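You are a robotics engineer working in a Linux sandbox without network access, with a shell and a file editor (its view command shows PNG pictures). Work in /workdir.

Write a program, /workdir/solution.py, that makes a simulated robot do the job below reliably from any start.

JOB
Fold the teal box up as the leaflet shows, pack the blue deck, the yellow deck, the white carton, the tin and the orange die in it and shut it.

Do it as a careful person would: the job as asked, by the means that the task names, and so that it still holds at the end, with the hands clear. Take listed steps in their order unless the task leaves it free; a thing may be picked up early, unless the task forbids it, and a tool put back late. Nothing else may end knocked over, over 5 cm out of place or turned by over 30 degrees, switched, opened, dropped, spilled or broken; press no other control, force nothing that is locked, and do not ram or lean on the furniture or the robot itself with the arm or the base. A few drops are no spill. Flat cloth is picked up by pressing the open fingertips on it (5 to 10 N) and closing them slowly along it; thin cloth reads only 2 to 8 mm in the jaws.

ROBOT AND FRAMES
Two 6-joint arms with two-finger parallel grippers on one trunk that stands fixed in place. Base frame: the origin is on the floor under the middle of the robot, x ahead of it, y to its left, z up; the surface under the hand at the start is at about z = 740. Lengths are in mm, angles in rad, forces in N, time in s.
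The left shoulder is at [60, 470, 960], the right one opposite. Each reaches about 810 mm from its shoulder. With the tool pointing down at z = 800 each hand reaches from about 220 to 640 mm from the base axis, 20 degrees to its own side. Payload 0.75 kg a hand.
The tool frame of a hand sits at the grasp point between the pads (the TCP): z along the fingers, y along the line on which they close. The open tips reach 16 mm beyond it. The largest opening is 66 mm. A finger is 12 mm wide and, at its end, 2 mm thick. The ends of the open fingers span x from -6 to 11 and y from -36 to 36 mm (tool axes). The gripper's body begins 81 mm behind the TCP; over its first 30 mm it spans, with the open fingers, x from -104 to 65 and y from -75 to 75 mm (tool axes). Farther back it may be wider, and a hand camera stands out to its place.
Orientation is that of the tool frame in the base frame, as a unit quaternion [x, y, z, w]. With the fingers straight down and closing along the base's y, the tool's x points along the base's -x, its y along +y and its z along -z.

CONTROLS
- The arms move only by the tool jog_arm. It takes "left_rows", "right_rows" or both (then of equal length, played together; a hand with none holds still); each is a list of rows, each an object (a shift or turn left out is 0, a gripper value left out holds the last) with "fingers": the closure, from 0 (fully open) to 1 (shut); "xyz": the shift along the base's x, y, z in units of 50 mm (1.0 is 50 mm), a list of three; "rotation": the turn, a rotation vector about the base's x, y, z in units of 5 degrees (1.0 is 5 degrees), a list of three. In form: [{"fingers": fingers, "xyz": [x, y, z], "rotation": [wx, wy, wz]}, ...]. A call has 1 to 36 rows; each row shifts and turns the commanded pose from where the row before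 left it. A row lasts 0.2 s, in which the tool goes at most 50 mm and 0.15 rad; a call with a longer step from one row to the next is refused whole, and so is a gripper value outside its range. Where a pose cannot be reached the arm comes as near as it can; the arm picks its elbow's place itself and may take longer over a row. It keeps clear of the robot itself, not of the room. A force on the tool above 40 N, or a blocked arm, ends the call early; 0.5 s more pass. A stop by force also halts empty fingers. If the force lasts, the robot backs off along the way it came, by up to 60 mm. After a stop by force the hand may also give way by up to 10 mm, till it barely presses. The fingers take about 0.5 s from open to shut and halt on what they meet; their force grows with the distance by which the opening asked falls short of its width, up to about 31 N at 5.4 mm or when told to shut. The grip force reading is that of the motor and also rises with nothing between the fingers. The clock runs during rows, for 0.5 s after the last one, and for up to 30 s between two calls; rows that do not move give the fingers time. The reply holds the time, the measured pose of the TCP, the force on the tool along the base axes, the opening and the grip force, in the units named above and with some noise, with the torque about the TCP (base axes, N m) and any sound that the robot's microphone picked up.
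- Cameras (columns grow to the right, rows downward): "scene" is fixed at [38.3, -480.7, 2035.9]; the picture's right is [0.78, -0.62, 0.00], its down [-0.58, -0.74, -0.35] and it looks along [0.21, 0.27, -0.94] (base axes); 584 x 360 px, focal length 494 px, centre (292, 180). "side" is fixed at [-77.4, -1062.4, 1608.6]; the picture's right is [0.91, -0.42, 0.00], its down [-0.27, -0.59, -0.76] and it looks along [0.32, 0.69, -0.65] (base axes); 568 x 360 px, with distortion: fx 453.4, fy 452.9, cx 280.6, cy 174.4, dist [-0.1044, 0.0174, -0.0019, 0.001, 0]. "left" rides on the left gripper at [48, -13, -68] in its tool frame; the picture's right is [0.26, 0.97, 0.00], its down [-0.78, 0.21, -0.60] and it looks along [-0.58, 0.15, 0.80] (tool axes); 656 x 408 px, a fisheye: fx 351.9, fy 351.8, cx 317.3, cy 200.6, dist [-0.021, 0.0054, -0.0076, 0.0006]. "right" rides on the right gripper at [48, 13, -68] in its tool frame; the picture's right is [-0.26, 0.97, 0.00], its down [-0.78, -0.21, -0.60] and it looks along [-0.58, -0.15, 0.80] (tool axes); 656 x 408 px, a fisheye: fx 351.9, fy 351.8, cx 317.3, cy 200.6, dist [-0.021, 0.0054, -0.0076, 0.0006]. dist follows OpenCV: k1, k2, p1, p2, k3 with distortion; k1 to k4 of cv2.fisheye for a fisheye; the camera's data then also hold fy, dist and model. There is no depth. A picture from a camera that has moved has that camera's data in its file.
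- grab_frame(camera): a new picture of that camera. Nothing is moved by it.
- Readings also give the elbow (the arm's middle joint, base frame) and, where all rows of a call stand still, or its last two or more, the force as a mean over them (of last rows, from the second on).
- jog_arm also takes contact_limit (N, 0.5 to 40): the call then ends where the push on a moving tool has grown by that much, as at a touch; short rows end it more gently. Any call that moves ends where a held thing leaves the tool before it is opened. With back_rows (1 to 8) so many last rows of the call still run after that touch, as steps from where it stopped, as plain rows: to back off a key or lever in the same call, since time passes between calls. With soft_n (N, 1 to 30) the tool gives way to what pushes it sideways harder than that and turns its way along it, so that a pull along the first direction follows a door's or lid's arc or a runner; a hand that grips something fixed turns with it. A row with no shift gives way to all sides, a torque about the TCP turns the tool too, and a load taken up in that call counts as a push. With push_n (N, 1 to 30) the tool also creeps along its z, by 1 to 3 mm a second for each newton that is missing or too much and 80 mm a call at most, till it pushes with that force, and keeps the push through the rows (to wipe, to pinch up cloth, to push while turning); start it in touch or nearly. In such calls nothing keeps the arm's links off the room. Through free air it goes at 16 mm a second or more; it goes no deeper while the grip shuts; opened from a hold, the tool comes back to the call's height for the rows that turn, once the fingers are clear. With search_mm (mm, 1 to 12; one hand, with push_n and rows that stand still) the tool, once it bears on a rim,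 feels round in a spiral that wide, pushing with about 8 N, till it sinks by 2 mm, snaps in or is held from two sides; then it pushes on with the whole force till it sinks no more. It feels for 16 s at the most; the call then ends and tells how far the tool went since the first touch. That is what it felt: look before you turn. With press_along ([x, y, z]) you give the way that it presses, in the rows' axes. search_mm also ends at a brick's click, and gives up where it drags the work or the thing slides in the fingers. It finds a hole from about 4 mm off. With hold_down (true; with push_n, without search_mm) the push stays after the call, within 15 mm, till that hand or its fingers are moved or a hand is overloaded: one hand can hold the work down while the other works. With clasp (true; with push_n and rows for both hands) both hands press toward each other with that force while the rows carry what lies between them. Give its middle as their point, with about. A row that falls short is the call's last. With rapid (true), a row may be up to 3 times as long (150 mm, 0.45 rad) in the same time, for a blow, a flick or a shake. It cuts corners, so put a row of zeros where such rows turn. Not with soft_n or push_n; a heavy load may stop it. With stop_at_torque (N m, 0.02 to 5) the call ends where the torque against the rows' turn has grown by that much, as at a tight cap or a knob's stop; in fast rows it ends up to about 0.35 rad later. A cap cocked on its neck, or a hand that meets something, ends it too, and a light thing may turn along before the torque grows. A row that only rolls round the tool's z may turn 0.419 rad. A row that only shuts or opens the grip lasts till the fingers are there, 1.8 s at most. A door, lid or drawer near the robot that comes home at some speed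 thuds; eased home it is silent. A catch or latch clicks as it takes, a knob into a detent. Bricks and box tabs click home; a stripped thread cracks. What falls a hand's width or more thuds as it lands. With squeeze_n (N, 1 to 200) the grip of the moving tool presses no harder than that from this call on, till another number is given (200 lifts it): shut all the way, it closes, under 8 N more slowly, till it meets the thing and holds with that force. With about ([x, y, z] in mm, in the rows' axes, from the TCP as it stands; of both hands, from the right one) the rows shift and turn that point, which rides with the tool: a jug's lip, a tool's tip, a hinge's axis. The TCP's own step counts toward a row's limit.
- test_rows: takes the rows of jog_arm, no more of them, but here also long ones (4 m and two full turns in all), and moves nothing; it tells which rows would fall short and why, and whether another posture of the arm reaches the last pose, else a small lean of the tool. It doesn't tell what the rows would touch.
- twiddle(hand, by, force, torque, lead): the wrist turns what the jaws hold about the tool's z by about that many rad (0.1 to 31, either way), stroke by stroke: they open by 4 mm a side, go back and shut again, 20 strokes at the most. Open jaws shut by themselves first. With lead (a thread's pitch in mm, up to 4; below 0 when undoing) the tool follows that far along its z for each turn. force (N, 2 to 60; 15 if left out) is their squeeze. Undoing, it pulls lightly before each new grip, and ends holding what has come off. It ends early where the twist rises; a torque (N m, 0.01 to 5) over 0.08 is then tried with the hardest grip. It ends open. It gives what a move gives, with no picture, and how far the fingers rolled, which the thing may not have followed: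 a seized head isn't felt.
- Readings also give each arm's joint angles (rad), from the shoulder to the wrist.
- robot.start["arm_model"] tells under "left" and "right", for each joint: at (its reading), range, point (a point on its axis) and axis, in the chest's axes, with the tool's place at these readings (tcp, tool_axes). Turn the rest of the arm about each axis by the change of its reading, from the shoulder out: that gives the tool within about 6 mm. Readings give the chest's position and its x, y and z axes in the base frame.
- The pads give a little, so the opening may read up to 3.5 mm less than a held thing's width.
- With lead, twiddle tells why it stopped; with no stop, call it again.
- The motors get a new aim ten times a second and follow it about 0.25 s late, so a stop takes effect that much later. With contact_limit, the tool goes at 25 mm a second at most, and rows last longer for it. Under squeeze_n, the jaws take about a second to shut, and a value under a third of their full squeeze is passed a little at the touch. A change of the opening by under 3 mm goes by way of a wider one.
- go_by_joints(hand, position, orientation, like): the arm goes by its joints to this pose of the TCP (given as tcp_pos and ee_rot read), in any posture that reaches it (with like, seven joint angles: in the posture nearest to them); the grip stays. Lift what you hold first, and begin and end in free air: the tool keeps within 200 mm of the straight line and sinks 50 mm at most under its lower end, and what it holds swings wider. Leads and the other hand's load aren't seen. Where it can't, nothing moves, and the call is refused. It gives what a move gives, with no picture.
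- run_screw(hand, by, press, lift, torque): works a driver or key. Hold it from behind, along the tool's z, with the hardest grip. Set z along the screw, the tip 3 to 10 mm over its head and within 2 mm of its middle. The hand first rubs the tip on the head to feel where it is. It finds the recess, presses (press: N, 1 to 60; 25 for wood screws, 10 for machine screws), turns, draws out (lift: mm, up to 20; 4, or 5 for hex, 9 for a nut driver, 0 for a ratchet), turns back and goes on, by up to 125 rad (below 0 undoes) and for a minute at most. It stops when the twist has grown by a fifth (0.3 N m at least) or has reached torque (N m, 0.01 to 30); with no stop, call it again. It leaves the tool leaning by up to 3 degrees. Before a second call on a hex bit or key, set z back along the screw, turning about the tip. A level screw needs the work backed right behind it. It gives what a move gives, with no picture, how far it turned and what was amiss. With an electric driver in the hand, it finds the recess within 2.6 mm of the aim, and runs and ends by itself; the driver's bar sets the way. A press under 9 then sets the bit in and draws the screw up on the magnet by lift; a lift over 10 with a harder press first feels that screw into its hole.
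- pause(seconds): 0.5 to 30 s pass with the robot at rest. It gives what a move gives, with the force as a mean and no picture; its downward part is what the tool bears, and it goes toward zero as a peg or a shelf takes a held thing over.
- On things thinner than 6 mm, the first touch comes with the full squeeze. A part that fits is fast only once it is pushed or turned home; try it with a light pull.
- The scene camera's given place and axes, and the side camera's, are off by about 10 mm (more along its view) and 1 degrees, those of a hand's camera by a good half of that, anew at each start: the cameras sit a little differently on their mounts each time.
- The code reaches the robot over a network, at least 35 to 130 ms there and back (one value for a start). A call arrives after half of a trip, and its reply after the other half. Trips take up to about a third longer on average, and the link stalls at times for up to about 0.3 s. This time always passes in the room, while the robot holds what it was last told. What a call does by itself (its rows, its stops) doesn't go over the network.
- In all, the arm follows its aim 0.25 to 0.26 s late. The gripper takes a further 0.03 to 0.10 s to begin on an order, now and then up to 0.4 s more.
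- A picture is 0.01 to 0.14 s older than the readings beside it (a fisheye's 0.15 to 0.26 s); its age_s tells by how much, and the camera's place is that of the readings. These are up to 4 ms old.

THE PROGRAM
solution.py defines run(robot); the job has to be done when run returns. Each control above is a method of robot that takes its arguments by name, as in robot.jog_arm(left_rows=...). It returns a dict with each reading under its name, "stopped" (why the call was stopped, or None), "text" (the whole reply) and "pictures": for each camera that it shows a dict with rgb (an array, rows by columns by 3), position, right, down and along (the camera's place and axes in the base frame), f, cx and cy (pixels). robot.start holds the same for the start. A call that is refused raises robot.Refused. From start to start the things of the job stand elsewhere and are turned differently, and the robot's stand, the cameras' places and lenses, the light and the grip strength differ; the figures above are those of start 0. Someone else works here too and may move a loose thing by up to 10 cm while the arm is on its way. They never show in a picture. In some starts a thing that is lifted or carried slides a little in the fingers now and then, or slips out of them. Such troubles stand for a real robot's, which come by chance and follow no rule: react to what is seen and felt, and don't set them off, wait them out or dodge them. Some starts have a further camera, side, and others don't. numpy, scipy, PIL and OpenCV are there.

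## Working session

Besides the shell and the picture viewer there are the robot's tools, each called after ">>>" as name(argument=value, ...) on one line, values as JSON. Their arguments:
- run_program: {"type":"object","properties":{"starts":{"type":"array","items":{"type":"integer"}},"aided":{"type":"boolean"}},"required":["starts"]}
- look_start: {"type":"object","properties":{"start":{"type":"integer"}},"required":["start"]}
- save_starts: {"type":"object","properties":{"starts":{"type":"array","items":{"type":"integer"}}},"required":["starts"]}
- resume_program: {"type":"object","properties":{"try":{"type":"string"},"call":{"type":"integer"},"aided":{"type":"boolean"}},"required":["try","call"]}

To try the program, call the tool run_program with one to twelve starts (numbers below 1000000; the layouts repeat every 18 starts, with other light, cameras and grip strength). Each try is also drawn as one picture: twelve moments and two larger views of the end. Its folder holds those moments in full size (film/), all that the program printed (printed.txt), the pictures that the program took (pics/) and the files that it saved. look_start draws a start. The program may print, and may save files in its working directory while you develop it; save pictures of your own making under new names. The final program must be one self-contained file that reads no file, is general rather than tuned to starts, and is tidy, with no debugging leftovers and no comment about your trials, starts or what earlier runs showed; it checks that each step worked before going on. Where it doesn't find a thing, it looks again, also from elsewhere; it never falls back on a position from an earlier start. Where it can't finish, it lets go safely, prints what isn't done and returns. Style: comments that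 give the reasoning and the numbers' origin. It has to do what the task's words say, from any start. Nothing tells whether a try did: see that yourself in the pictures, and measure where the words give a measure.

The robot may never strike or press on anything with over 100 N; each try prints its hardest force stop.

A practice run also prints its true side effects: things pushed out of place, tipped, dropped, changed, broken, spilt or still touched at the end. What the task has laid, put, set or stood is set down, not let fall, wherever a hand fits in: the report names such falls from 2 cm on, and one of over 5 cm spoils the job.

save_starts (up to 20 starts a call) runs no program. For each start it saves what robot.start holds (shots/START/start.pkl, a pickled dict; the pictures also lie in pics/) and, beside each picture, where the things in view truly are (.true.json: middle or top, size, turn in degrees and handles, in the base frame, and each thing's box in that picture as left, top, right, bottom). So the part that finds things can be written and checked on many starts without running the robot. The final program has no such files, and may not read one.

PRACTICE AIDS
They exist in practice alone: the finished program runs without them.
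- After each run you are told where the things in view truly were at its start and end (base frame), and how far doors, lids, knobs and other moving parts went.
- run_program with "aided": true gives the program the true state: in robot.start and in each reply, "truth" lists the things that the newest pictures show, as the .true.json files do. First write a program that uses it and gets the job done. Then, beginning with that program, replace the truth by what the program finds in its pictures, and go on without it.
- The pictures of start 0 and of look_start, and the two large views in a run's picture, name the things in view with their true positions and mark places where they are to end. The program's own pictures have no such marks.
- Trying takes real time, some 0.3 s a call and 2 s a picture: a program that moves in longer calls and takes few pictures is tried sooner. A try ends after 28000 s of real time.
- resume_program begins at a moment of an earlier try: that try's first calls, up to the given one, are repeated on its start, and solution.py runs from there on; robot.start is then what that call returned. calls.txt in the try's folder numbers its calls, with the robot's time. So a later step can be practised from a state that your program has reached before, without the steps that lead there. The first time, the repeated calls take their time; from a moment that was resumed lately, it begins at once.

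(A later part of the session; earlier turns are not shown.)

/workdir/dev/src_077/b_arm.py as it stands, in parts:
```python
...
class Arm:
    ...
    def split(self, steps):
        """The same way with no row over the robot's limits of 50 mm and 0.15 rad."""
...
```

View /tmp/a.png

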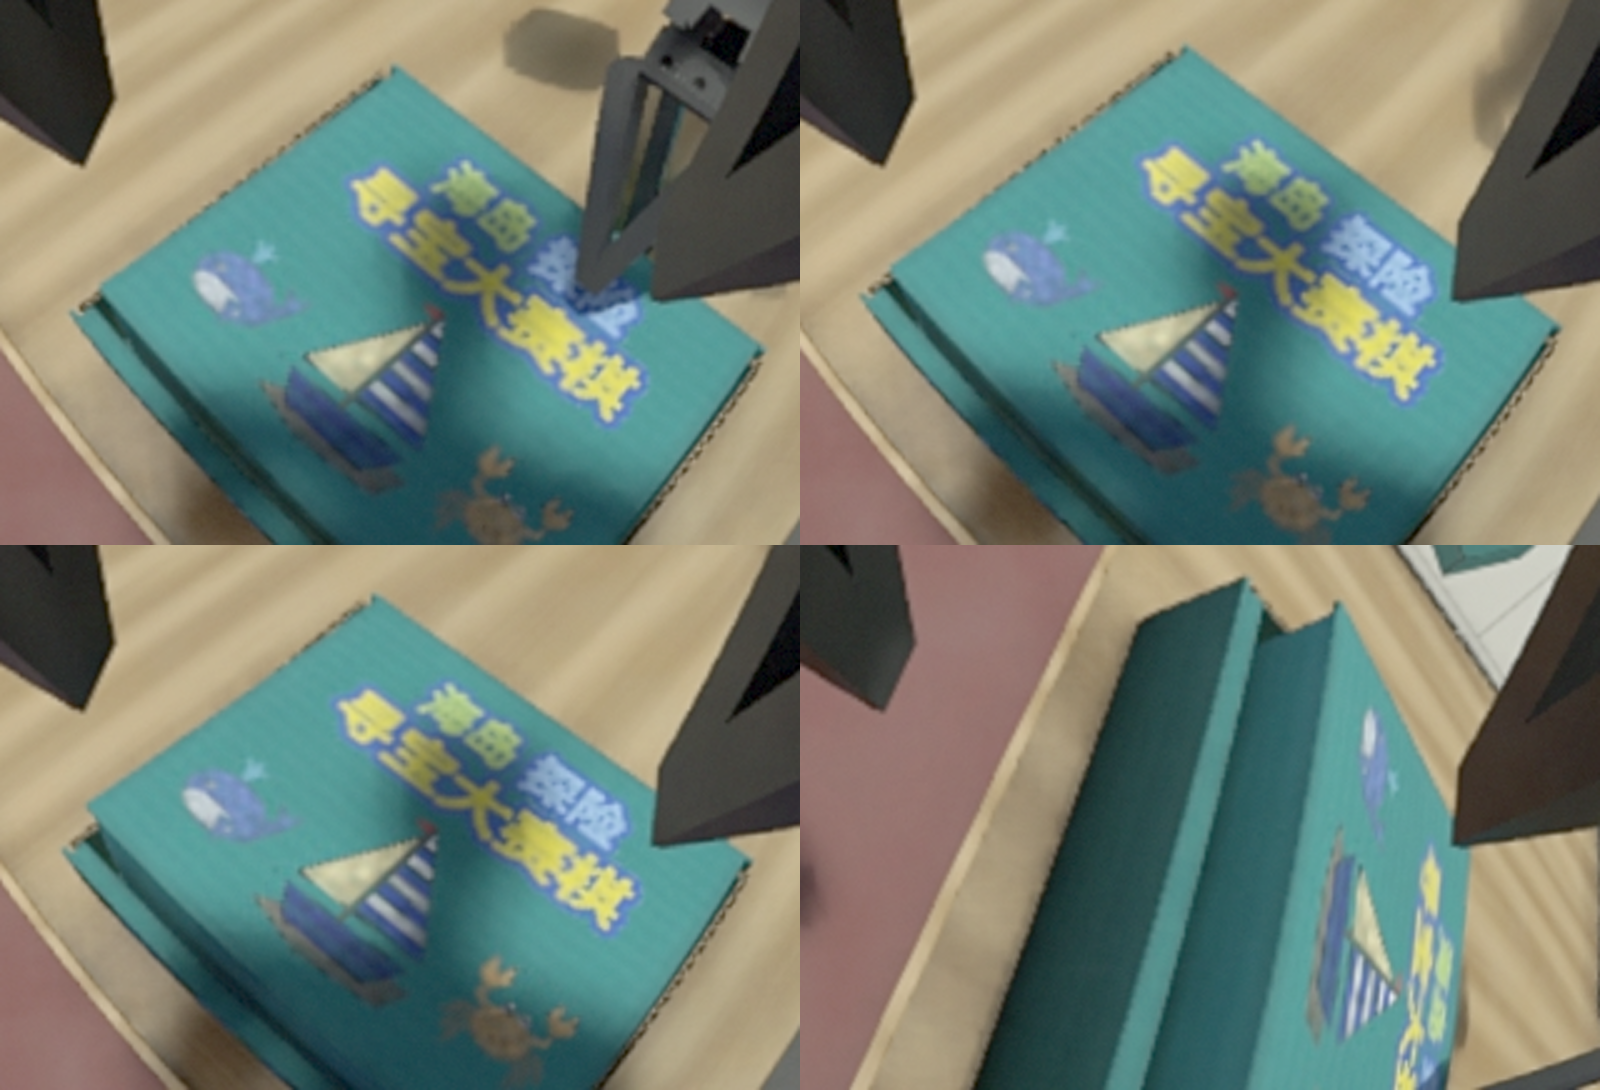

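```bash
cd /workdir; python3 - <<'E'
import glob,os,json
run='runs/077_start2081'
fs=sorted([f for f in glob.glob(run+'/pics/*.png') if '/000_' not in f],key=lambda f:int(os.path.basename(f).split('_')[0]))
calls=[l.split() for l in open(run+'/calls.txt') if l[0].isdigit()]
g=[c for c in calls if c[3]=='grab_frame']
print(len(fs),len(g),len(calls))
for f,c in zip(fs,g):
    n=int(os.path.basename(f).split('_')[0])
    if 450<=n<=515: print(os.path.basename(f),c)
print([' '.join(c) for c in calls[400:460]])
E
head -3 runs/077_start2081/calls.txt; sed -n 1,140p src/c_rig.py
```

```text
170 170 1023
451_left.png ['394', '1208.6', 's', 'grab_frame']
453_left.png ['396', '1212.5', 's', 'grab_frame']
466_left.png ['408', '1248.2', 's', 'grab_frame']
481_left.png ['423', '1287.7', 's', 'grab_frame']
485_left.png ['426', '1302.6', 's', 'grab_frame']
491_left.png ['432', '1331.2', 's', 'grab_frame']
496_left.png ['437', '1363.8', 's', 'grab_frame']
511_left.png ['451', '1402.6', 's', 'grab_frame']
513_left.png ['453', '1417.0', 's', 'grab_frame']
['401 1221.5 s jog_arm', '402 1223.8 s jog_arm', '403 1227.5 s jog_arm', '404 1234.5 s jog_arm', '405 1242.1 s jog_arm', '406 1246.4 s jog_arm', '407 1248.0 s jog_arm', '408 1248.2 s grab_frame', '409 1254.6 s jog_arm', '410 1256.3 s jog_arm', '411 1257.7 s jog_arm', '412 1259.6 s jog_arm', '413 1261.0 s jog_arm', '414 1262.3 s jog_arm', '415 1264.5 s jog_arm', '416 1266.6 s jog_arm', '417 1269.6 s jog_arm', '418 1272.5 s jog_arm', '419 1277.9 s jog_arm', '420 1279.3 s jog_arm', '421 1283.4 s jog_arm', '422 1287.5 s jog_arm', '423 1287.7 s grab_frame', '424 1301.0 s jog_arm', '425 1302.5 s jog_arm', '426 1302.6 s grab_frame', '427 1315.0 s jog_arm', '428 1319.5 s jog_arm', '429 1323.8 s jog_arm', '430 1327.4 s jog_arm', '431 1331.1 s jog_arm',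 '432 1331.2 s grab_frame', '433 1344.0 s jog_arm', '434 1350.9 s jog_arm', '435 1358.6 s jog_arm', '436 1363.7 s jog_arm', '437 1363.8 s grab_frame', '438 1370.7 s jog_arm', '439 1372.5 s jog_arm', '440 1374.5 s jog_arm', '441 1376.0 s jog_arm', '442 1377.2 s jog_arm', '443 1378.7 s jog_arm', '444 1380.0 s jog_arm', '445 1383.2 s jog_arm', '446 1386.3 s jog_arm', '447 1392.4 s jog_arm', '448 1394.1 s jog_arm', '449 1398.3 s jog_arm', '450 1402.5 s jog_arm', '451 1402.6 s grab_frame', '452 1416.7 s jog_arm', '453 1417.0 s grab_frame', '454 1419.9 s jog_arm', '455 1421.5 s jog_arm', '456 1423.3 s jog_arm', '457 1424.7 s jog_arm', '458 1425.8 s jog_arm', '459 1428.0 s jog_arm', '460 1430.5 s jog_arm']
1 5.0 s jog_arm
2 9.1 s jog_arm
3 9.3 s grab_frame


class Rig:
    """The robot: both arms and the cameras."""

    def __init__(self, robot):
        self.robot = robot
        self.arms = {h: Arm(h, robot.start) for h in HANDS}
        self.scene_shift = np.zeros(6)     # what sets the scene camera right
        self.clicks = 0                    # heard so far
        for h, arm in self.arms.items():
            view = View(h, robot.start["pictures"][h])
            arm.camera_at = arm.read_R.T @ (view.pos - arm.read_tcp) - TIP
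            arm.camera_axes = view.R @ arm.read_R
            calibrate_mount(arm, view)

    def call(self, name, **args):
        try:
            reply = getattr(self.robot, name)(**args)
        except self.robot.Refused as refusal:
            raise Failed(f"the robot refused a call ({refusal})") from refusal
        if "left_tcp_pos" in reply:
            for arm in self.arms.values():
                arm.read(reply)
        self.clicks += reply["text"].partition("heard:")[2].partition("\n")[0].count("click")
        return reply

    def play(self, plans, loaded=False, **options):
        """Runs planned rows (hand -> steps), 36 to a call. Returns why the robot stopped, if it did. Card
        that leaves the fingers ends a call too; the rows then go on, unless the hand is loaded."""
        for _ in range(40):
            plans = {h: self.arms[h].split(steps) for h, steps in plans.items()}
            count = max(len(steps) for steps in plans.values())
            plans = {h: steps + steps[-1:] * (count - len(steps)) for h, steps in plans.items()}
            rows = {h + "_rows": self.arms[h].rows(steps[:36]) for h, steps in plans.items()}
            reply = self.call("jog_arm", **rows, **options)
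            why = reply["stopped"] or ("fell short" if "short" in reply["text"] else None)
            for h, steps in plans.items():
                self.arms[h].step = steps[:36][-1]
            done = 36
            if why:
                # A stop takes the push off both hands. One that held the work down has to do so again.
                holds = {h: [arm.step] for h, arm in self.arms.items() if h not in plans and arm.push.any()}
                for arm in self.arms.values():
                    arm.halt()
                if loaded or "held thing" not in why:
                    if holds:
                        self.play(holds)
                    return why
                done = min(int(re.search(r"row (\d+)", why + " row 1").group(1)), count - 1)
                plans.update({h: steps * count for h, steps in holds.items()})
            if done >= count:
                return None
            plans = {h: steps[done:] for h, steps in plans.items()}
        raise Failed("the arms are stopped again and again")

    def move(self, hand, poses, begin=None, rest=1, **options):
        """One hand goes through the poses, and stays at the last for so many more rows."""
        steps = self.arms[hand].plan(poses, begin)
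        return self.play({hand: steps + steps[-1:] * rest}, **options)

    def go(self, hand, poses, within=None):
        """A move through free air, corrected till the fingertips are so near their aim."""
        arm = self.arms[hand]
        self.move(hand, poses)
        arm.settle()
        end = poses[-1]
        for _ in range(4 if within else 0):
            if np.linalg.norm(arm.p - end.p) < within:
                break
            # The joints' friction acts alike only when the hand comes in the same way again.
            self.move(hand, [Pose(end.p + 12 * unit(poses[-2].p - end.p), end.R, step=12), end])
            arm.settle(1.0)

    def travel(self, hand, poses, clear=75.0, within=None):
        """Goes to the first pose by way of the joints, with the tips so far over the table, and
        then on through the others."""
        arm, first = self.arms[hand], poses[0]
        a, b = arm.true_q, arm.postures(first)
        if b is None:
            raise Failed(f"the {hand} arm can't reach {first.p.round()}")
        count = int(np.abs(b - a).max() / 0.3) + 1
        way = []
        for s in np.arange(count + 1) / count:
            p, R, _ = arm.fk(arm.raised(a + s * (b - a), TABLE + clear))
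            way.append(Pose(p, R, first.opening if s else None, step=45))
        self.go(hand, way + poses, within)

    def look(self, name):
        """A new picture. A hand's camera is placed by the corrected arm, not by the readings."""
        view = View(name, self.call("grab_frame", camera=name)["pictures"][name])
        if name in HANDS:
            arm = self.arms[name]
            view.tips, view.tool, view.opening = arm.p, arm.R, arm.opening
            view.pos, view.R = arm.p + arm.R @ arm.camera_at, arm.camera_axes @ arm.R.T
        else:
            view.move(self.scene_shift)
        view.balls = [ball for hand, arm in self.arms.items() if hand != name for ball in arm.balls()]
        return view


def finger_edges(opening, side):
    """Outline of a finger's end as its camera sees it (from the tips, tool axes): a point on
    the outer edge, the two corners of the end, a point on the inner edge."""
    y = opening / 2
    return np.array([[8.0, y + 8.5, -13.0], [5.3, y, 0], [-5.2, y, 0], [-8.4, y, -15.0]]) * [1, side, 1]


def calibrate_mount(arm, view):
    """The camera sits some mm off on its mount: its place follows from the fingertips."""
    # The fingers are black, so all that is brighter than 110 is background alike.
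    light = np.minimum(view.rgb.max(2), 110).astype(float)
    starts, ends, signs = [], [], []
    for side in (-1, 1):
        edge = finger_edges(arm.opening, side)
        for a, b in zip(edge[:-1], edge[1:]):
            for s in np.linspace(0.15, 0.85, 10):
                starts.append(a + s * (b - a))
                ends.append(starts[-1] + unit(b - a))
                signs.append(-side)

    def seen(at):
        """The edges' pixels and outward normals for a camera at this place."""
        a, b = (view.pixels((np.array(p) - at) @ arm.camera_axes.T) for p in (starts, ends))
        d = (b - a) / np.linalg.norm(b - a, axis=1)[:, None]
        return a, np.column_stack([d[:, 1], -d[:, 0]]) * np.array(signs)[:, None]

    # First a grid over twice the error that the mount may have, then a fit to the nearest edges.
    blurred = cv2.GaussianBlur(light, (0, 0), 2)
    best, top = None, -np.inf
    for shift in np.mgrid[-12:12.1:1, -12:12.1:1, -9:9.1:3].reshape(3, -1).T:
        uv, n = seen(arm.camera_at + shift)
        score = np.nansum(np.minimum(sample(blurred, uv + 3 * n) - sample(blurred, uv - 3 * n), 40))
        if score > top:
            best, top = arm.camera_at + shift, score
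    for reach in (7, 4, 3):
        uv, n = seen(best)
        steps = np.arange(-reach, reach + 0.1, 0.5)
        profile = np.nan_to_num(sample(light, uv[:, None] + n[:, None] * steps[:, None]))
        at, height = peak(gaussian_filter1d(profile, 2, axis=1, order=1), steps)
```

```bash
cd /workdir; sed -n 1,232p src/f_watch.py
```

```text
# ---------------------------------------------------------------- keeping track

class Thing:
    """One of the things to pack. It is gripped across its size[0], and looks the same again after a turn by
    its period. Its slot is its place in the box; it is lowered so far (slide) before that, clear of the
    things behind it, and then slid back. colour(green, blue) gives one or more masks that may be it."""

    def __init__(self, name, size, period, slot, slide, colour):
        self.name, self.size, self.period, self.slot, self.slide = name, vec(*size), period, slot, slide
        self.colour = colour
        self.foot, self.yaw, self.packed = None, 0.0, False

    @property
    def round(self):
        return self.period < 90

    def yaws(self):
        return self.yaw + np.arange(0, 360, self.period)

    def corners(self, foot, yaw):
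        if not self.round:
            return block(foot[:2], self.size, yaw, foot[2])
        return foot + self.size * [(cosd(a) / 2, sind(a) / 2, z) for a in range(0, 360, 15) for z in (0, 1)]


def things():
    """In the order of the task. Each is gripped along the box's x, so the fingers come down in the gaps
    between the slots: two decks at the back, and the carton, the die and the tin in the front row."""
    return [Thing("blue deck", (53, 73, 19), 180, (36, -36), 14,
                  lambda g, b: [(b > 0.22) & (b - 0.45 * g > 0.13) & (g > 0.1)]),
            Thing("yellow deck", (53, 73, 19), 180, (-36, -36), 14,
                  lambda g, b: [(b < pale) & (g > -0.27) for pale in (-0.5, -0.38)]),
            Thing("white carton", (42, 56, 26), 180, (47, 31), 6,
                  lambda g, b: [(abs(g - 0.02) < 0.19) & (abs(b - 0.04) < 0.19)]),
            Thing("tin", (47, 47, 24), 30, (-45, 29), 8,
                  lambda g, b: [(g > 0.15) & (b < pale) for pale in (-0.2, -0.1)]),
            Thing("orange die", (25, 25, 25), 90, (2, 26), 6,
                  lambda g, b: [(g < -0.35) & (b < -0.33), (g < -0.08) & (b < -0.1)])]


SIDE = {"left": 1, "right": -1}
# Poses for calibrating, spread over those in which each hand works: the fingertips (from the blank's
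# middle), the fingers' direction and their closing line.
STANCES = {"left": [((0, 170, 170), (0, -0.45, -1), (1, 0, 0)), ((-60, 130, 150), (0.4, -0.5, -1), (0, 1, 0)),
                    ((30, 150, 200), (0.4, -0.7, -1), (0.5, 1, 0)), ((-70, 120, 130), (0.15, -0.75, -1), (0, 1, 0))],
           "right": [((0, -60, 150), (-0.5, 0, -1), (0, 1, 0)), ((-40, 0, 130), (0, -0.4, -1), (-1, 0.3, 0)),
                     ((60, -20, 130), (0.1, -0.3, -1), (-1, 0, 0)), ((0, -120, 150), (0, 0.1, -1), (-1, 0, 0)),
                     ((-60, -170, 130), (0, 0.7, -1), (0, 1, 0))]}


class Watch:
    """What the robot knows about the box and the table, and its ways of finding it out."""

    def __init__(self, rig):
        self.rig, self.left, self.right = rig, rig.arms["left"], rig.arms["right"]
        self.box = Box(*np.mean(WORKSPACE, axis=0), 0)     # flat; it is searched for all over the table
        self.doubt = dict.fromkeys(CREASES, 0.3)
        self.things = things()
        self.otherwise = ()
        self.sight = self.board = self.board_edge = self.table_edge = None

    def go(self, hand, poses, within=None):
        """Travels over the walls, and with the right hand also over the raised lid."""
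        high = hand == "right" and self.box.angle["back"] > 10
        self.rig.travel(hand, poses, 230 if high else 80, within)

    def park(self, hand):
        """Takes a hand out of the scene camera's view of the table."""
        pose = Pose((300, 580 * SIDE[hand], 980), tool(-EZ, EY), OPEN)
        if np.linalg.norm(self.rig.arms[hand].p - pose.p) > 30:
            self.go(hand, [pose])

    def spread(self, shift, yaw, height=2.5, lean=0.5):
        """How far each unknown of a fit may be off. A calibrated hand errs by about 2.5 mm in height and
        half a degree in lean."""
        return np.r_[shift, shift, yaw, height, lean, lean, [self.doubt[name] for name in CREASES]]

    def calibrate(self):
        """The hands lie some mm and degrees off their readings. Both look at the flat blank from
        several sides, which gives their joints' offsets and the blank's place."""
        self.park("right")
        self.park("left")
        for _ in range(3):
            scene = Sight(self.rig.look("scene"))
            self.box = self.box.moved(*search_box(scene, self.box, range(-180, 180, 4))[0])
            sightings, worst = [], np.inf
            for hand, arm in self.rig.arms.items():
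                for at, along, across in STANCES[hand]:
                    p = vec(self.box.x, self.box.y, TABLE) + at
                    poses = [Pose(p + nearer * (arm.shoulder - p), tool(along, across), OPEN)
                             for nearer in np.arange(0, 0.4, 0.04)]
                    for pose in [pose for pose in poses if arm.reaches([pose], 0.08)][:1]:
                        self.go(hand, [pose])
                        errors = (10, 3, 8, 2) if any(s.arm is arm for s in sightings) else (25, 5, 12, 3)
                        fit = BoxFit(Sight(self.rig.look(hand)), self.box, self.spread(*errors)).solve()
                        if fit.good:
                            sightings.append(Sighting(arm, fit))
                            place, worst = calibrate_joints([self.left, self.right], sightings, self.box.place)
                            self.box = self.box.moved(*place)
                self.park(hand)
            dbg('cal', len(sightings), '%.1f' % worst)
            # The pictures don't agree where the blank has been moved between them.
            if worst < 12 and all(sum(s.arm is arm for s in sightings) > 2 for arm in self.rig.arms.values()):
                self.align_scene()
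                return self.map_table()
        raise Failed("the blank can't be seen well")

    def align_scene(self):
        """Sets the scene camera right by the blank."""
        view = self.rig.look("scene")
        fit = BoxFit(Sight(view), self.box, self.spread(20, 2, 0.1, 0.01)).solve()
        if fit.good:
            seen = fit.box(fit.x)
            shift = self.box.at(*seen.local(view.pos)) - view.pos
            self.rig.scene_shift = np.r_[0, 0, np.radians(self.box.yaw - seen.yaw), shift]
        dbg('scene %.2f' % fit.share)

    def map_board(self):
        """Finds the board's corners, and the y of its edge toward the blank."""
        self.park("right")
        self.park("left")
        self.sight = Sight(self.rig.look("scene"))
        self.board = find_board(self.sight)
        self.board_edge = self.board[:, 1].min()
        dbg('board', self.board.mean(0), '%.0f' % self.board_edge)

    def map_table(self):
        """Finds the board, the table's edge and the things. A thing that doesn't show here is looked for
        over the board by the hand that is to take it."""
        self.map_board()
        self.table_edge = table_edge(self.sight)
        for thing in self.things:
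            thing.foot = np.r_[self.board.mean(0), TABLE + BOARD]
            self.locate(thing, 170)
        dbg('edge', self.table_edge)

    def expect(self, bent, *otherwise):
        """Notes what a step should have done to the creases, as name -> (angle, doubt), and
        the angles to which they spring back where it has failed."""
        self.box = self.box.bent({name: angle for name, (angle, _) in bent.items()})
        self.doubt.update({name: doubt for name, (_, doubt) in bent.items()})
        self.otherwise = otherwise

    def see(self, hand, moved=(4, 1.5), hints=(), unsure=9):
        """Measures the box from where the hand is, given by how much it may have shifted and turned. Tells
        whether the picture showed it, with no crease more unsure than so many degrees."""
        self.sight = Sight(self.rig.look(hand))
        boxes = [self.box, *map(self.box.bent, self.otherwise)]
        fit = max((BoxFit(self.sight, box, self.spread(*moved)).solve(hints) for box in boxes), key=lambda f: f.worth)
        self.fit = fit  #DEV
        if not fit.good or fit.doubt[6:].max() > unsure:
            return False
        self.box, self.otherwise = fit.box(fit.x), ()
        # Creases creep and are brushed against, so some doubt stays on each that has been bent.
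        self.doubt = {name: min(self.doubt[name], max(doubt, 2.5), 5) for name, doubt in zip(CREASES, fit.doubt[6:])}
        return True

    def viewpoints(self, hand, target, distance=330):
        """Poses that put the target just beyond the fingertips in the hand's picture. From 330 mm the whole
        box is in view."""
        arm = self.rig.arms[hand]
        for swing, lean in ((0, 20), (0, 35), (50, 25), (-50, 25), (0, 50), (50, 45), (-50, 45)):
            away = unit((target - arm.shoulder) * [1, 1, 0])
            ray = sind(lean) * away - cosd(lean) * EZ
            R = tool(ray, turn(EZ, 90 + swing) @ away) @ turn(EY, 17)
            pose = Pose(target - distance * ray - R @ arm.camera_at, R, OPEN)
            if arm.reaches([pose], 0.08):
                yield pose

    def survey(self, hand, target=(0, 0, 20), moved=(20, 8)):
        """Measures the box from high up; failing that, from elsewhere, and with the scene camera's help.
        The angle of a flat or narrow panel hardly shows from anywhere, so the last looks ask for less."""
        hints = []
        for k, unsure in enumerate((9, 9, 9, 15, 30, 30)):
            around = self.box.moved(*hints[0]) if hints else self.box
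            poses = list(self.viewpoints(hand, around.at(*target)))
            if poses:
                self.go(hand, [poses[k % len(poses)]])
            if self.see(hand, moved, hints, unsure):
                return
            moved = 40, 15
            hints = [search_box(Sight(self.rig.look("scene")), self.box, self.box.yaw + np.arange(-48, 49, 4))[0]]
        raise Failed("the box can't be seen well")

    def approach(self, hand, hover):
        """Goes to the pose hover() over the work and measures the box from there: what the hand
        sees itself is free of its arm's errors. Starts again where the box had been moved."""
        for _ in range(3):
            self.go(hand, [hover()])
            before = self.box
            if not self.see(hand, (6, 2.5)):
                self.survey(hand)
                self.go(hand, [hover()])
            if self.box.off(before) < 20:
                return

    def ground(self, place):
        """The height of what a thing at this place stands on."""
        if np.all(np.abs(self.box.local([*place[:2], 0])[:2]) < (SIDE_X, END_Y)):
            return TABLE + CARD
        return TABLE + BOARD * (cv2.pointPolygonTest(self.board, tuple(place[:2]), True) > -3)

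    def locate(self, thing, reach, expected=False):
        """Looks for a thing in the last picture, so far round its last place. Where it has just
        been set down, a weaker match will do."""
        place, share = search_thing(self.sight, thing, thing.foot, reach, self.table_edge)
        foot = np.r_[place[:2], self.ground(place)]
        if foot[2] != thing.foot[2]:
            place, share = search_thing(self.sight, thing, foot, 20, self.table_edge)
        self.share = share  #DEV
        found = share > (0.33 if expected and np.linalg.norm(foot - thing.foot) < 12 else 0.5)
        if found:
            thing.foot, thing.yaw = np.r_[place[:2], foot[2]], place[2]
        return found

    def hunt(self, thing):
        """Looks for a thing from high up: at its last place, in the box, on the board and round it, and at
        last with the scene camera."""
        middle = self.board.mean(0)
        on, beside = (self.board + middle) / 2, 1.4 * self.board - 0.4 * middle
        for place in (thing.foot[:2], self.box.place[:2], *on, *beside):
            for pose in list(self.viewpoints("left", np.r_[place, TABLE]))[:1]:
                self.go("left", [pose])
                self.sight = Sight(self.rig.look("left"))
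                if self.locate(thing, 400):
                    return
        self.park("left")
        self.sight = Sight(self.rig.look("scene"))
        if not self.locate(thing, 500):
            raise Failed(f"the {thing.name} can't be found")
```

```bash
cd /workdir; ls -t exp | head; cat build.sh final.sh; cat exp/all.py; ls dev; grep -l "press_lid\|contact_limit" runs/07*/trace.txt | head; sed -n 1,140p src/h_job.py
```

```text
w10.py
lift2.py
lift.py
all.py
e22.py
e21.py
e20.py
e19.py
e18.py
e17.py
#!/bin/bash
cd /workdir; cat src/[a-y]_*.py dev/devtools.py "$1" > solution.py; python3 -m py_compile solution.py
#!/bin/bash
# the tidy program: src without the lines for tracing
cd /workdir; cat src/[a-y]_*.py | grep -v '^ *dbg(\|^ *self\.note(\|#DEV$' | sed "s/ or 'MOCK' in globals()//" > solution.py; python3 -m py_compile solution.py
grep -n "dbg\|MOCK\|DEV\|\.note(" solution.py; awk 'length>120 {print "long " FNR}' solution.py; wc -l solution.py

ALL=('calibrate','make_room','side_walls','ears','front_wall','back_ears','raise_lid','wings','flap','set_down','pack','shut','finish')
def run(robot):
    steps(begin(robot),*ALL)
__pycache__
an1.py
an2.py
an3.py
ang.py
calls.py
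cam.py
data.py
devtools.py
devtools_v5.py
ed.py
ends.py
f_fold_v1.py
f_fold_v2.py
f_fold_v3.py
f_fold_v4.py
fing.py
fit0.py
fit1.py
it.py
kin.py
leaf.py
lifts.py
mock.py
mockall.sh
moved.py
pic.py
pp.py
reach.py
shots.py
show.py
solution_077.py
src_069
src_074
src_075
src_076b
src_077
src_v5
sum.sh
t1.py
tab.py
things_test.py
tips.py
vt.py


# ---------------------------------------------------------------- holding and moving the box

class Handling(Watch):
    """Makes room on the table, holds and carries the box, and recovers from a failed step."""

    grip = None           # by which a hand holds the box
    load = None           # the hand that carries a thing, and the way to put that back
    board_home = None     # where the board was, if it had to be moved

    @property
    def near_x(self):
        """The nearest place for the folded box: the hands keep off the robot's stand, and the box's
        middle stays well on the table."""
        return max(350, self.table_edge + 60)

    @property
    def blank_y(self):
        """The place for the blank. It ends 175 mm from its middle, and a finger needs 40 mm more."""
        return min(self.board_edge - 215, -175)

    @property
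    def front_place(self):
        """The place at which the left hand reaches the front wall best, with the board clear of it."""
        return 388, min(self.board_edge - 122, -100), 0

    @property
    def gape(self):
        """How far the lid stands open, in degrees."""
        return 180 - self.box.angle["back"] - self.box.angle["lid"]

    def front_cut(self, x, lean=0):
        return Section(self.box, x, END_Y, (0, 1), (-1, 0), lean)

    def back_cut(self, x):
        return Section(self.box, x, -END_Y, (0, -1), (-1, 0))

    def stand_off(self, hand):
        """Takes a hand away from over the box, to its own side."""
        s = SIDE[hand]
        if s * self.box.local(self.rig.arms[hand].p)[1] < 220:
            self.go(hand, [Pose(self.box.at(-20, s * 260, 230), self.box.R @ tool((0, -0.55 * s, -1), EY), OPEN)])

    def take_hold(self, hand, spots, place, later=lambda grip: []):
        """Pinches a wall at the first of these spots from which the later poses are in reach too,
        and carries the box to a place."""
        for _ in range(3):
            if not self.grip:
                grips = (Grip(self.rig, hand, self.box, *spot) for spot in spots)
                ways = ((g, [g.pose(60), g.pose(), g.pose(box=Box(*place)), *later(g)]) for g in grips)
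                self.grip = first(self.rig.arms[hand], ways)
                self.grip.take()
            if self.grip.holds:
                self.grip.carry(*place)
                self.box = self.box.moved(*place)
            if self.grip.holds:
                return self.grip
            self.release()
            self.survey(hand)
        raise Failed("the box can't be held")

    def release(self):
        """Sets the box down, if a hand still holds it, and lets go of it."""
        grip, self.grip = self.grip, None
        if grip:
            if grip.holds:
                self.rig.move(grip.hand, [grip.pose()])
            let_go(self.rig, grip.hand, 75, 44)

    def square(self, x):
        """Sets the loose box straight, by whichever side wall is in reach."""
        spots = [(s * SIDE_X, -10, camera, -camera * lean)
                 for lean in (0, 15, 25, 35) for s in (1, -1) for camera in (-1, 1)]
        self.take_hold("right", spots, (x, self.blank_y, 0))
        self.release()
        self.survey("right", moved=(12, 4))

    def hold_side(self, *places):
        """The right hand takes the near side wall and carries the box to the first of these places.
        It leans to the back, which leaves the front to the left hand."""
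        def take():
            return self.take_hold("right", [(-SIDE_X, -30, 1, lean) for lean in (-34, -38, -30, -15)], places[0],
                                  lambda grip: [grip.cut(Box(*place)).holding(78, 13) for place in places])
        try:
            return take()
        except OutOfReach:
            self.square(395)
            return take()

    def hold_front(self, *place):
        """The left hand takes the front wall, above the things if any are packed, and carries the
        box to a place."""
        self.stand_off("right")
        tips = 33 if any(thing.packed for thing in self.things) else 14
        return self.take_hold("left", [(-45, 78, -1, lean, tips) for lean in (10, 18, 25)], place)

    def pin(self, along=(0.25, -0.4, -1), look=False):
        """The left fingertips press on the top of the front wall, which is 7 mm wide."""
        def way():
            ways = [[Pose(self.box.at(-30, 78, z), self.box.R @ tool(along, k * EX), opening, -push * EZ, step)
                     for z, opening, push, step in ((80, OPEN * look, 0, 30), (50, 0, 0, 8), (45, 0, 22, 1.5))]
                    for k in (1, -1)]
            return first(self.left, ((w, w) for w in ways))
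        for _ in range(3):
            if look:
                self.approach("left", lambda: way()[0])
            self.go("left", way()[:2], within=2)
            self.rig.move("left", way()[2:], rest=3)
            self.note("left")
            # Beside the wall, the push of 22 N would take them down to about 23 mm.
            if self.box.local(self.left.p)[2] > 33:
                return
            back_off(self.rig, "left")
            look = True
        raise Failed("the fingertips slide off the front wall")

    def shove(self, hand, start, end, z):
        """Pushes something away from the hand's side with both open fingertips, from their
        leading edge at start to end. At z = 0 they press lightly on the table, so as not to ride up."""
        ahead = -SIDE[hand] * EY
        back = end - 15 * ahead[:2]
        path = (start, 70, 30), (start, 6, 12), (start, 0, 2), (end, 0, 6), (back, 4, 8), (back, 70, 20)
        ways = [[Pose(vec(*p, TABLE + z + up + TIP_HALF * sind(lean)) - TIP_HALF * ahead,
                      tool(sind(lean) * ahead - cosd(lean) * EZ, k * EX), OPEN, -6 * EZ * (z + up == 0), step)
                 for p, up, step in path] for lean in (15, 25, 35, 45) for k in (1, -1)]
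        way = first(self.rig.arms[hand], ((w, w) for w in ways))
        self.go(hand, way[:2], within=1.5)
        self.rig.move(hand, way[2:])

    def make_room(self):
        """The left arm reaches the front wall only with the box at y = -140 or so at the farthest.
        A board that lies in the way of that is pushed aside for the time being."""
        for _ in range(3):
            if self.board_edge < -15:
                middle = self.board.mean(0)
                self.board_home = middle if self.board_home is None else self.board_home
                self.shove("right", vec(middle[0], self.board_edge - 20), vec(middle[0] - 10, 32), 0)
                self.map_table()
        if self.board_edge < -15:
```

```bash
cd /workdir; cat dev/devtools.py; cat exp/lift2.py; cat dev/sum.sh; sed -n 140,215p src/h_job.py; sed -n 1,60p src/g_fold.py
```

```text
import pickle, os, time
np.set_printoptions(suppress=True, linewidth=200, precision=1)
TN={'front wall':'front','wall top':'top','inner wall':'inner','back wall':'back','lid':'lid','lid flap':'flap','left side':'side1','right side':'side-1','left front ear':'front ear1','right front ear':'front ear-1','left back ear':'back ear1','right back ear':'back ear-1','left lid wing':'wing1','right lid wing':'wing-1'}
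SH={'front':'F','top':'T','inner':'I','back':'B','lid':'L','flap':'P','side1':'s+','side-1':'s-','front ear1':'fe+','front ear-1':'fe-','back ear1':'be+','back ear-1':'be-','wing1':'w+','wing-1':'w-'}
_I=lambda v:','.join('%d'%round(x) for x in v)
_out=[]
def dbg(*a): _out.append(' '.join(str(x) for x in a)+' ')
def say(*a): _out.append(' '.join(str(x) for x in a)+'\n')
def _flush(): open('trace.txt','w').write(''.join(_out))
class Spy:
    """counts calls, keeps the truth"""
    def __init__(s,robot,n=0):
        s._r=robot; s.n=n; s.start=robot.start; s.truth={}; s.Refused=robot.Refused; s.log=[]; s.views=[]; s.fresh=set(); s.take(robot.start); s.t=0; s.said={}
    def take(s,r):
        if 'truth' in r and r.get('pictures'):
            s.fresh=set()
            for t in r['truth']: s.truth[t['name']]=t; s.fresh.add(t['name'])
    def __getattr__(s,name):
        def f(**k):
            s.n+=1; r=getattr(s._r,name)(**k); s.take(r); s.t=r.get('time',s.t)
            extra=[l for l in r['text'].split('\n') if not l.startswith(('left_','right_','chest','time','taken','stops so','left joints','right joints','truth'))]
            extra=[l[:120] for l in extra if l and not l.startswith(('stopped','stops so'))]
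            if extra or r['stopped']: say('  !!',s.n,re.sub(r'stopped in |the | hand|; the commanded.*','',r['stopped'] or '')[:70],*extra)
            s.log.append((s.n,name,k,{a:b for a,b in r.items() if a!='pictures'}))
            return r
        return f
def true_angles(spy):
    return {TN[n[9:]]:t["now"] for n,t in spy.truth.items() if n[9:] in TN and n in spy.fresh}
def save(job,name):
    r=job.rig.robot; keep=job.sight,getattr(job,'fit',None); job.rig.robot=job.sight=job.fit=None
    cols=[t.colour for t in job.things]
    for t in job.things: t.colour=None
    pickle.dump((r.n,r.truth,job),open(f'ck_{name}.pkl','wb')); job.rig.robot=r; job.sight,job.fit=keep
    for t,c in zip(job.things,cols): t.colour=c
    say('==',name,r.n,'t=%d'%r.t); _flush()
def resume(robot,path):
    n,truth,job=pickle.load(open('/workdir/runs/'+path,'rb'))
    spy=job.rig.robot=Spy(robot,n); spy.truth={**truth,**spy.truth}
    old=job.things; job.things=things()
    for t,u in zip(job.things,old): t.foot,t.yaw=u.foot,u.yaw
    for a in job.rig.arms.values(): a.read(robot.start)
    return job
import sys,types
_m=types.ModuleType('sol'); sys.modules['sol']=_m
for _n,_c in list(globals().items()):
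    if isinstance(_c,type) and _c.__module__==__name__: _c.__module__='sol'; setattr(_m,_n,_c)
_look=Rig.look
def _look2(rig,name):
    v=_look(rig,name); spy=rig.robot; d={k:x for k,x in v.__dict__.items() if k!='rgb'}
    spy.views.append(dict(n=spy.n,view=pickle.loads(pickle.dumps(d)),truth={n:spy.truth[n] for n in spy.fresh})); return v
Rig.look=_look2
_solve=BoxFit.solve
def _solve2(fit,hints=()):
    _solve(fit,hints)
    if _spy: _spy[0].views[-1].update(guess=fit.guess,spread=fit.spread,hints=hints,x=fit.x)
    return fit
BoxFit.solve=_solve2; _spy=[]
def _line(job,h):
    spy=job.rig.robot; a=job.rig.arms[h]
    return f'[{spy.n}{h[0]} '+_I(job.box.local(a.p))+' o%.0f'%a.opening
def _truth_words(job):
    spy=job.rig.robot; A={k:v for k,v in true_angles(spy).items() if abs(v-spy.said.get(k,0))>=3}; spy.said.update(A); t=spy.truth.get('teal box')
    return [*((_I([*t['centre'][:2],wrap(t['yaw']-180)]),*(['t%d'%t['tilt']] if t['tilt']>1 else [])) if 'teal box' in spy.fresh else ()),*['%s=%d'%(SH[k],round(v)) for k,v in A.items()]]
NOTES=True
def _note(job,h):
    if 'MOCK' in globals(): return
    if NOTES and job.rig.robot.truth: job.rig.look(h)
    say(_line(job,h),'F'+_I(job.rig.arms[h].force@job.box.R),'|',*(_truth_words(job) if NOTES else ()),']')
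_see=Watch.see
def _see2(job,h,*a,**k):
    before=job.box; ok=_see(job,h,*a,**k); spy=job.rig.robot; f=job.fit; b=f.box(f.x)
    if 'teal box' in spy.fresh:
        t=spy.truth['teal box']; e=b.place-[*t['centre'][:2],wrap(t['yaw']-180)]
        w=['e'+_I(e),*['%s%+d'%(SH[c],round(b.angle[c]-v)) for c,v in true_angles(spy).items() if abs(b.angle[c]-v)>5],'|',*_truth_words(job)]
    else: w=[_I(b.place),*['%s=%d'%(SH[c],round(v)) for c,v in b.angle.items() if abs(v-spy.said.get(c,0))>=4]]; spy.said.update({c:v for c,v in b.angle.items() if abs(v-spy.said.get(c,0))>=4})
    say(_line(job,h),'SEE' if ok else 'BLIND','%.2f/%d'%(f.share,f.found),'dz%.0f'%f.x[3],*w,']'); return ok
_locate=Watch.locate
def _locate2(job,thing,reach,**k):
    ok=_locate(job,thing,reach,**k); spy=job.rig.robot; t=spy.truth.get(thing.name) if thing.name in spy.fresh else None
    dbg('<%s %.2f'%(thing.name.split()[0][:4],job.share),_I([*job.box.local(thing.foot)[:2],wrap(thing.yaw-job.box.yaw,thing.period)]) if reach!=170 else '',*(['e'+_I([*(thing.foot[:2]-t['centre'][:2]),0 if thing.round else wrap(thing.yaw-t['yaw'],thing.period)])+(' tilt%d'%t['tilt'] if t['tilt']>2 else '')] if t else []),'>'); return ok
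Watch.locate=_locate2
Watch.see=_see2; Watch.note=_note
def begin(robot):
    spy=Spy(robot); _spy[:]=[spy]; return Job(Rig(spy))
def steps(job,*names):
    r=job.rig.robot; _spy[:]=[r]
    try:
        for n in names:
            if callable(n): n(job); continue
            if 'MOCK' in globals(): getattr(job,n)()
            else: job.attempt(getattr(Job,n),[c for s,c,_ in STEPS if s.__name__==n][0])
            save(job,n)
    except Failed as e:
        if 'MOCK' in globals(): raise
        say('FAILED',e); print('FAILED',n,e)
    finally:
        _flush(); pickle.dump((r.log,r.views),open('log.pkl','wb'))

def trial(job, name, push, inward, drag, close, lead, squeeze):
    s = 1
    job.approach("right", lambda: job.lever_cut(s).pose(WALL + 5, 70, -4, OPEN, 1, step=30))
    L = Lever(job.rig, "right", job.lever_cut(s), WALL); arm = L.arm
    try:
        L.seat()
        o = arm.opening; L.pin += 5; poses = []
        for k, t in enumerate((L.level, -1, 1, 4, 8, 12, 16, 20)):
            slid = close * max(k - 2, 0)
            span = (o - WALL) * cosd(t) + WALL * cosd(0.3 * t + 3)
            L.pin -= drag if k > 1 else 0.5
            p = L.pose(t, span, slid + lead * min(1, (k + 2) / 4), push=np.interp(k, (0, 2), (22, push)), step=99)
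            p.push = p.push - np.interp(k, (0, 2), (0.3, 1)) * inward * L.cut.out
            poses.append(p)
        L.move(poses, squeeze_n=squeeze)
        job.rig.look('right'); a = true_angles(job.rig.robot).get('side1', -1)
        dbg('=>', name, 's+=%.0f do%.1f g%.0f F%.0f,%.0f' % (a, arm.opening - o, arm.grip, arm.force @ L.cut.out, arm.force[2]))
        L.move([L.pose(20, arm.opening, 0, push=9, step=3)])
        L.release(20)
    except Slipped:
        dbg('=> slipped')
    let_go(job.rig, "right", 70)
    job.expect({'side1': (5, 8)})
    if not job.see("right", (12, 3)): job.survey("right")
    a = true_angles(job.rig.robot).get('side1', -1)
    if job.box.x < 345: job.slide(385, job.box.y)
    return a > 3

def exp(job):
    job.lay_out()
    if job.box.x < 345: job.slide(375, job.box.y)
    V = [('X', 30, 10, 2.5, 1.3, 3, 200), ('Z', 32, 10, 2.5, 2, 5, 16), ('Y', 30, 3, 1, 1.3, 4, 200)]
    for v in V:
        if trial(job, *v): return
def run(robot):
    steps(begin(robot), 'calibrate', exp)
#!/bin/bash
for d in /workdir/runs/$1_*; do echo $(basename $d) $(grep -o "== [a-z_]* [0-9]* t=[0-9]*" $d/trace.txt | awk '{print substr($2,1,5) substr($4,2)}') $(grep -o "\(FAILED\|RETRY\).*" $d/trace.txt | cut -c1-80); done
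        if self.board_edge < -15:
            raise Failed("the board would not slide aside")

    def put_board_back(self):
        """To within 25 mm, half of what is allowed. The shut box is pushed out of its way first."""
        for _ in range(4):
            self.map_board()
            shift = self.board_home - self.board.mean(0)
            if np.linalg.norm(shift) < 25:
                return
            front, edge = self.box.at(0, END_Y)[:2], self.board_edge + shift[1]
            if front[1] > edge - 10:
                self.shove("left", front + (0, 20), vec(front[0], edge - 20), 22)
                self.box = self.box.moved(self.box.x, edge - 20 - END_Y, self.box.yaw)
                self.survey("left")
            far = self.board[np.argsort(self.board[:, 1])[2:]].mean(0)
            self.shove("left", far + (0, 20), far + shift, 0)
        raise Failed("the board would not slide back")

    def put_back(self):
        """Sets the thing in the hand down where it was taken from."""
        (hand, way), self.load = self.load, None
        arm = self.rig.arms[hand]
        top = arm.fk(arm.raised(arm.true_q, way[0].p[2]))[0]
        self.rig.move(hand, [Pose(top, arm.R, step=10), *way], loaded=True, rest=2)

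    def withdraw(self):
        """Sets down what is held, and takes both hands off the work."""
        if self.load:
            with suppress(Failed):
                self.put_back()
        for hand, arm in self.rig.arms.items():
            if arm.p[2] < TABLE + 220 and not (self.grip and self.grip.hand == hand):
                back_off(self.rig, hand)
        with suppress(Failed):
            self.release()

    def attempt(self, step, creases):
        """Does a step. Where it fails, the hands let go, the box is measured afresh with the
        creases that the step works on in doubt, and the step goes on from what is seen."""
        for tries in range(3):
            try:
                if tries and creases:
                    self.stand_off("left")
                    self.expect({name: (self.box.angle[name], 25) for name in creases})
                    self.survey("right", (0, -60, 30), (40, 15))
                return step(self)
            except Failed as trouble:
                dbg('RETRY', trouble, '\n')
                reason = trouble
                self.withdraw()
        raise reason


# ---------------------------------------------------------------- the leaflet's pictures 2 to 6

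class Walls(Handling):
    """Side walls up, ears in, and the front wall rolled over them till its tabs click in."""

    def slide(self, x, y):
        """Drags the flat blank under the open fingertips. They hold better on the card than it
        does on the table; the 12 mm more make up for what the soft arm trails."""
        def ways():
            far = vec(x, y) + 12 * unit(vec(x, y) - self.box.place[:2])
            for lean in (0, 15, 25, 35):
                for outward, camera in (((1, 0), (0, -1)), ((0, 1), (-1, 0))):
                    start, end = (Section(box, 0, -40, outward, camera, lean)
                                  for box in (self.box, self.box.moved(*far, self.box.yaw)))
                    poses = [start.pose(0, 70, 0, OPEN, step=30), start.pose(0, 10, 0, OPEN, step=12),
                             start.pose(0, CARD, 0, OPEN, push=12, step=1.5),
                             end.pose(0, CARD, 0, OPEN, push=12, step=6)]
                    yield poses, poses
        self.approach("right", lambda: first(self.right, ways())[0])
        poses = first(self.right, ways())
        self.rig.go("right", poses[:2], within=2)
        self.rig.move("right", poses[2:3], rest=2)


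# ---------------------------------------------------------------- folding

class Section:
    """An upright plane across a crease at (x, y) of the box: u runs outward from it, z up from the table.
    The hand closes within the plane, with its camera to the given side, and may lean out of it."""

    def __init__(self, box, x, y, outward, camera, lean=0.0):
        self.origin, self.out, self.lean = box.at(x, y), box.R @ unit([*outward, 0]), lean
        self.side = np.sign(np.cross(self.out, -EZ) @ box.R @ [*camera, 0])

    def at(self, u, z):
        return self.origin + u * self.out + z * EZ

    def local(self, p):
        return vec((p - self.origin) @ self.out, p[2] - TABLE)

    def pose(self, u, z, tilt, opening, finger=0, ask=None, push=0, step=5.0, inward=0):
        """The outer fingertip (finger = 1), the inner one (-1) or their middle (0) at (u, z). A positive
        tilt leans the hand inward, which raises the outer finger. To squeeze, ask for less than the
        opening. The push is downward, inward is one against u."""
        across = cosd(tilt) * self.out + sind(tilt) * EZ
        R = tool(sind(tilt) * self.out - cosd(tilt) * EZ, self.side * across)
        p = self.at(u, z) - finger * across * opening / 2 - R[:, 2] * TIP_HALF * abs(sind(self.lean))
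        return Pose(p, R @ turn(EY, -self.lean),
                    opening if ask is None else ask, -push * EZ - inward * self.out, step)

    def holding(self, angle, r, opening=0.0, lift=0.0, step=5.0):
        """The fingers along a panel that stands at this angle, their tips r from the crease."""
        return self.pose(r * cosd(angle), CARD / 2 + r * sind(angle) + lift, angle - 90, opening, step=step)

    def tip(self, arm, finger):
        """Where a fingertip of that arm is, as (u, z)."""
        return self.local(arm.p + finger * self.side * arm.R[:, 1] * arm.opening / 2)


class Slipped(Failed):
    """A stroke was cut short, or the card has left the fingers."""


class Lever:
    """One hand raising a side wall of the loose blank: the inner fingertip pins the floor a little inside
    the crease, and the outer finger works on the wall's cut edge. All forces stay between the two fingers.

    The edge is only 2.5 mm high and holds by friction alone, which needs a squeeze of about 7 N along the
    panel. The pin has to press down about three times as hard, or it slides."""

    def __init__(self, rig, hand, cut, width):
        self.rig, self.hand, self.arm, self.cut, self.width = rig, hand, rig.arms[hand], cut, width
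        self.pin = None       # the inner fingertip's u
        self.behind = None    # how far inside the crease it stands on the card
        self.last = None      # the last pose; the next stroke starts there, as the soft arm lags under load
        self.level = -2.0     # the tilt with one fingertip on the card and one on the table

    def pose(self, tilt, span, squeeze=0.0, push=15, step=1.5, inward=0):
        # Tilted, the finger stands on the far corner of its 2 mm end.
        return self.cut.pose(self.pin - 2 * (1 - cosd(tilt)), CARD + 2 * sind(max(tilt, 0)), tilt, span, -1,
                             ask=span - squeeze, push=push, step=step, inward=inward)
```

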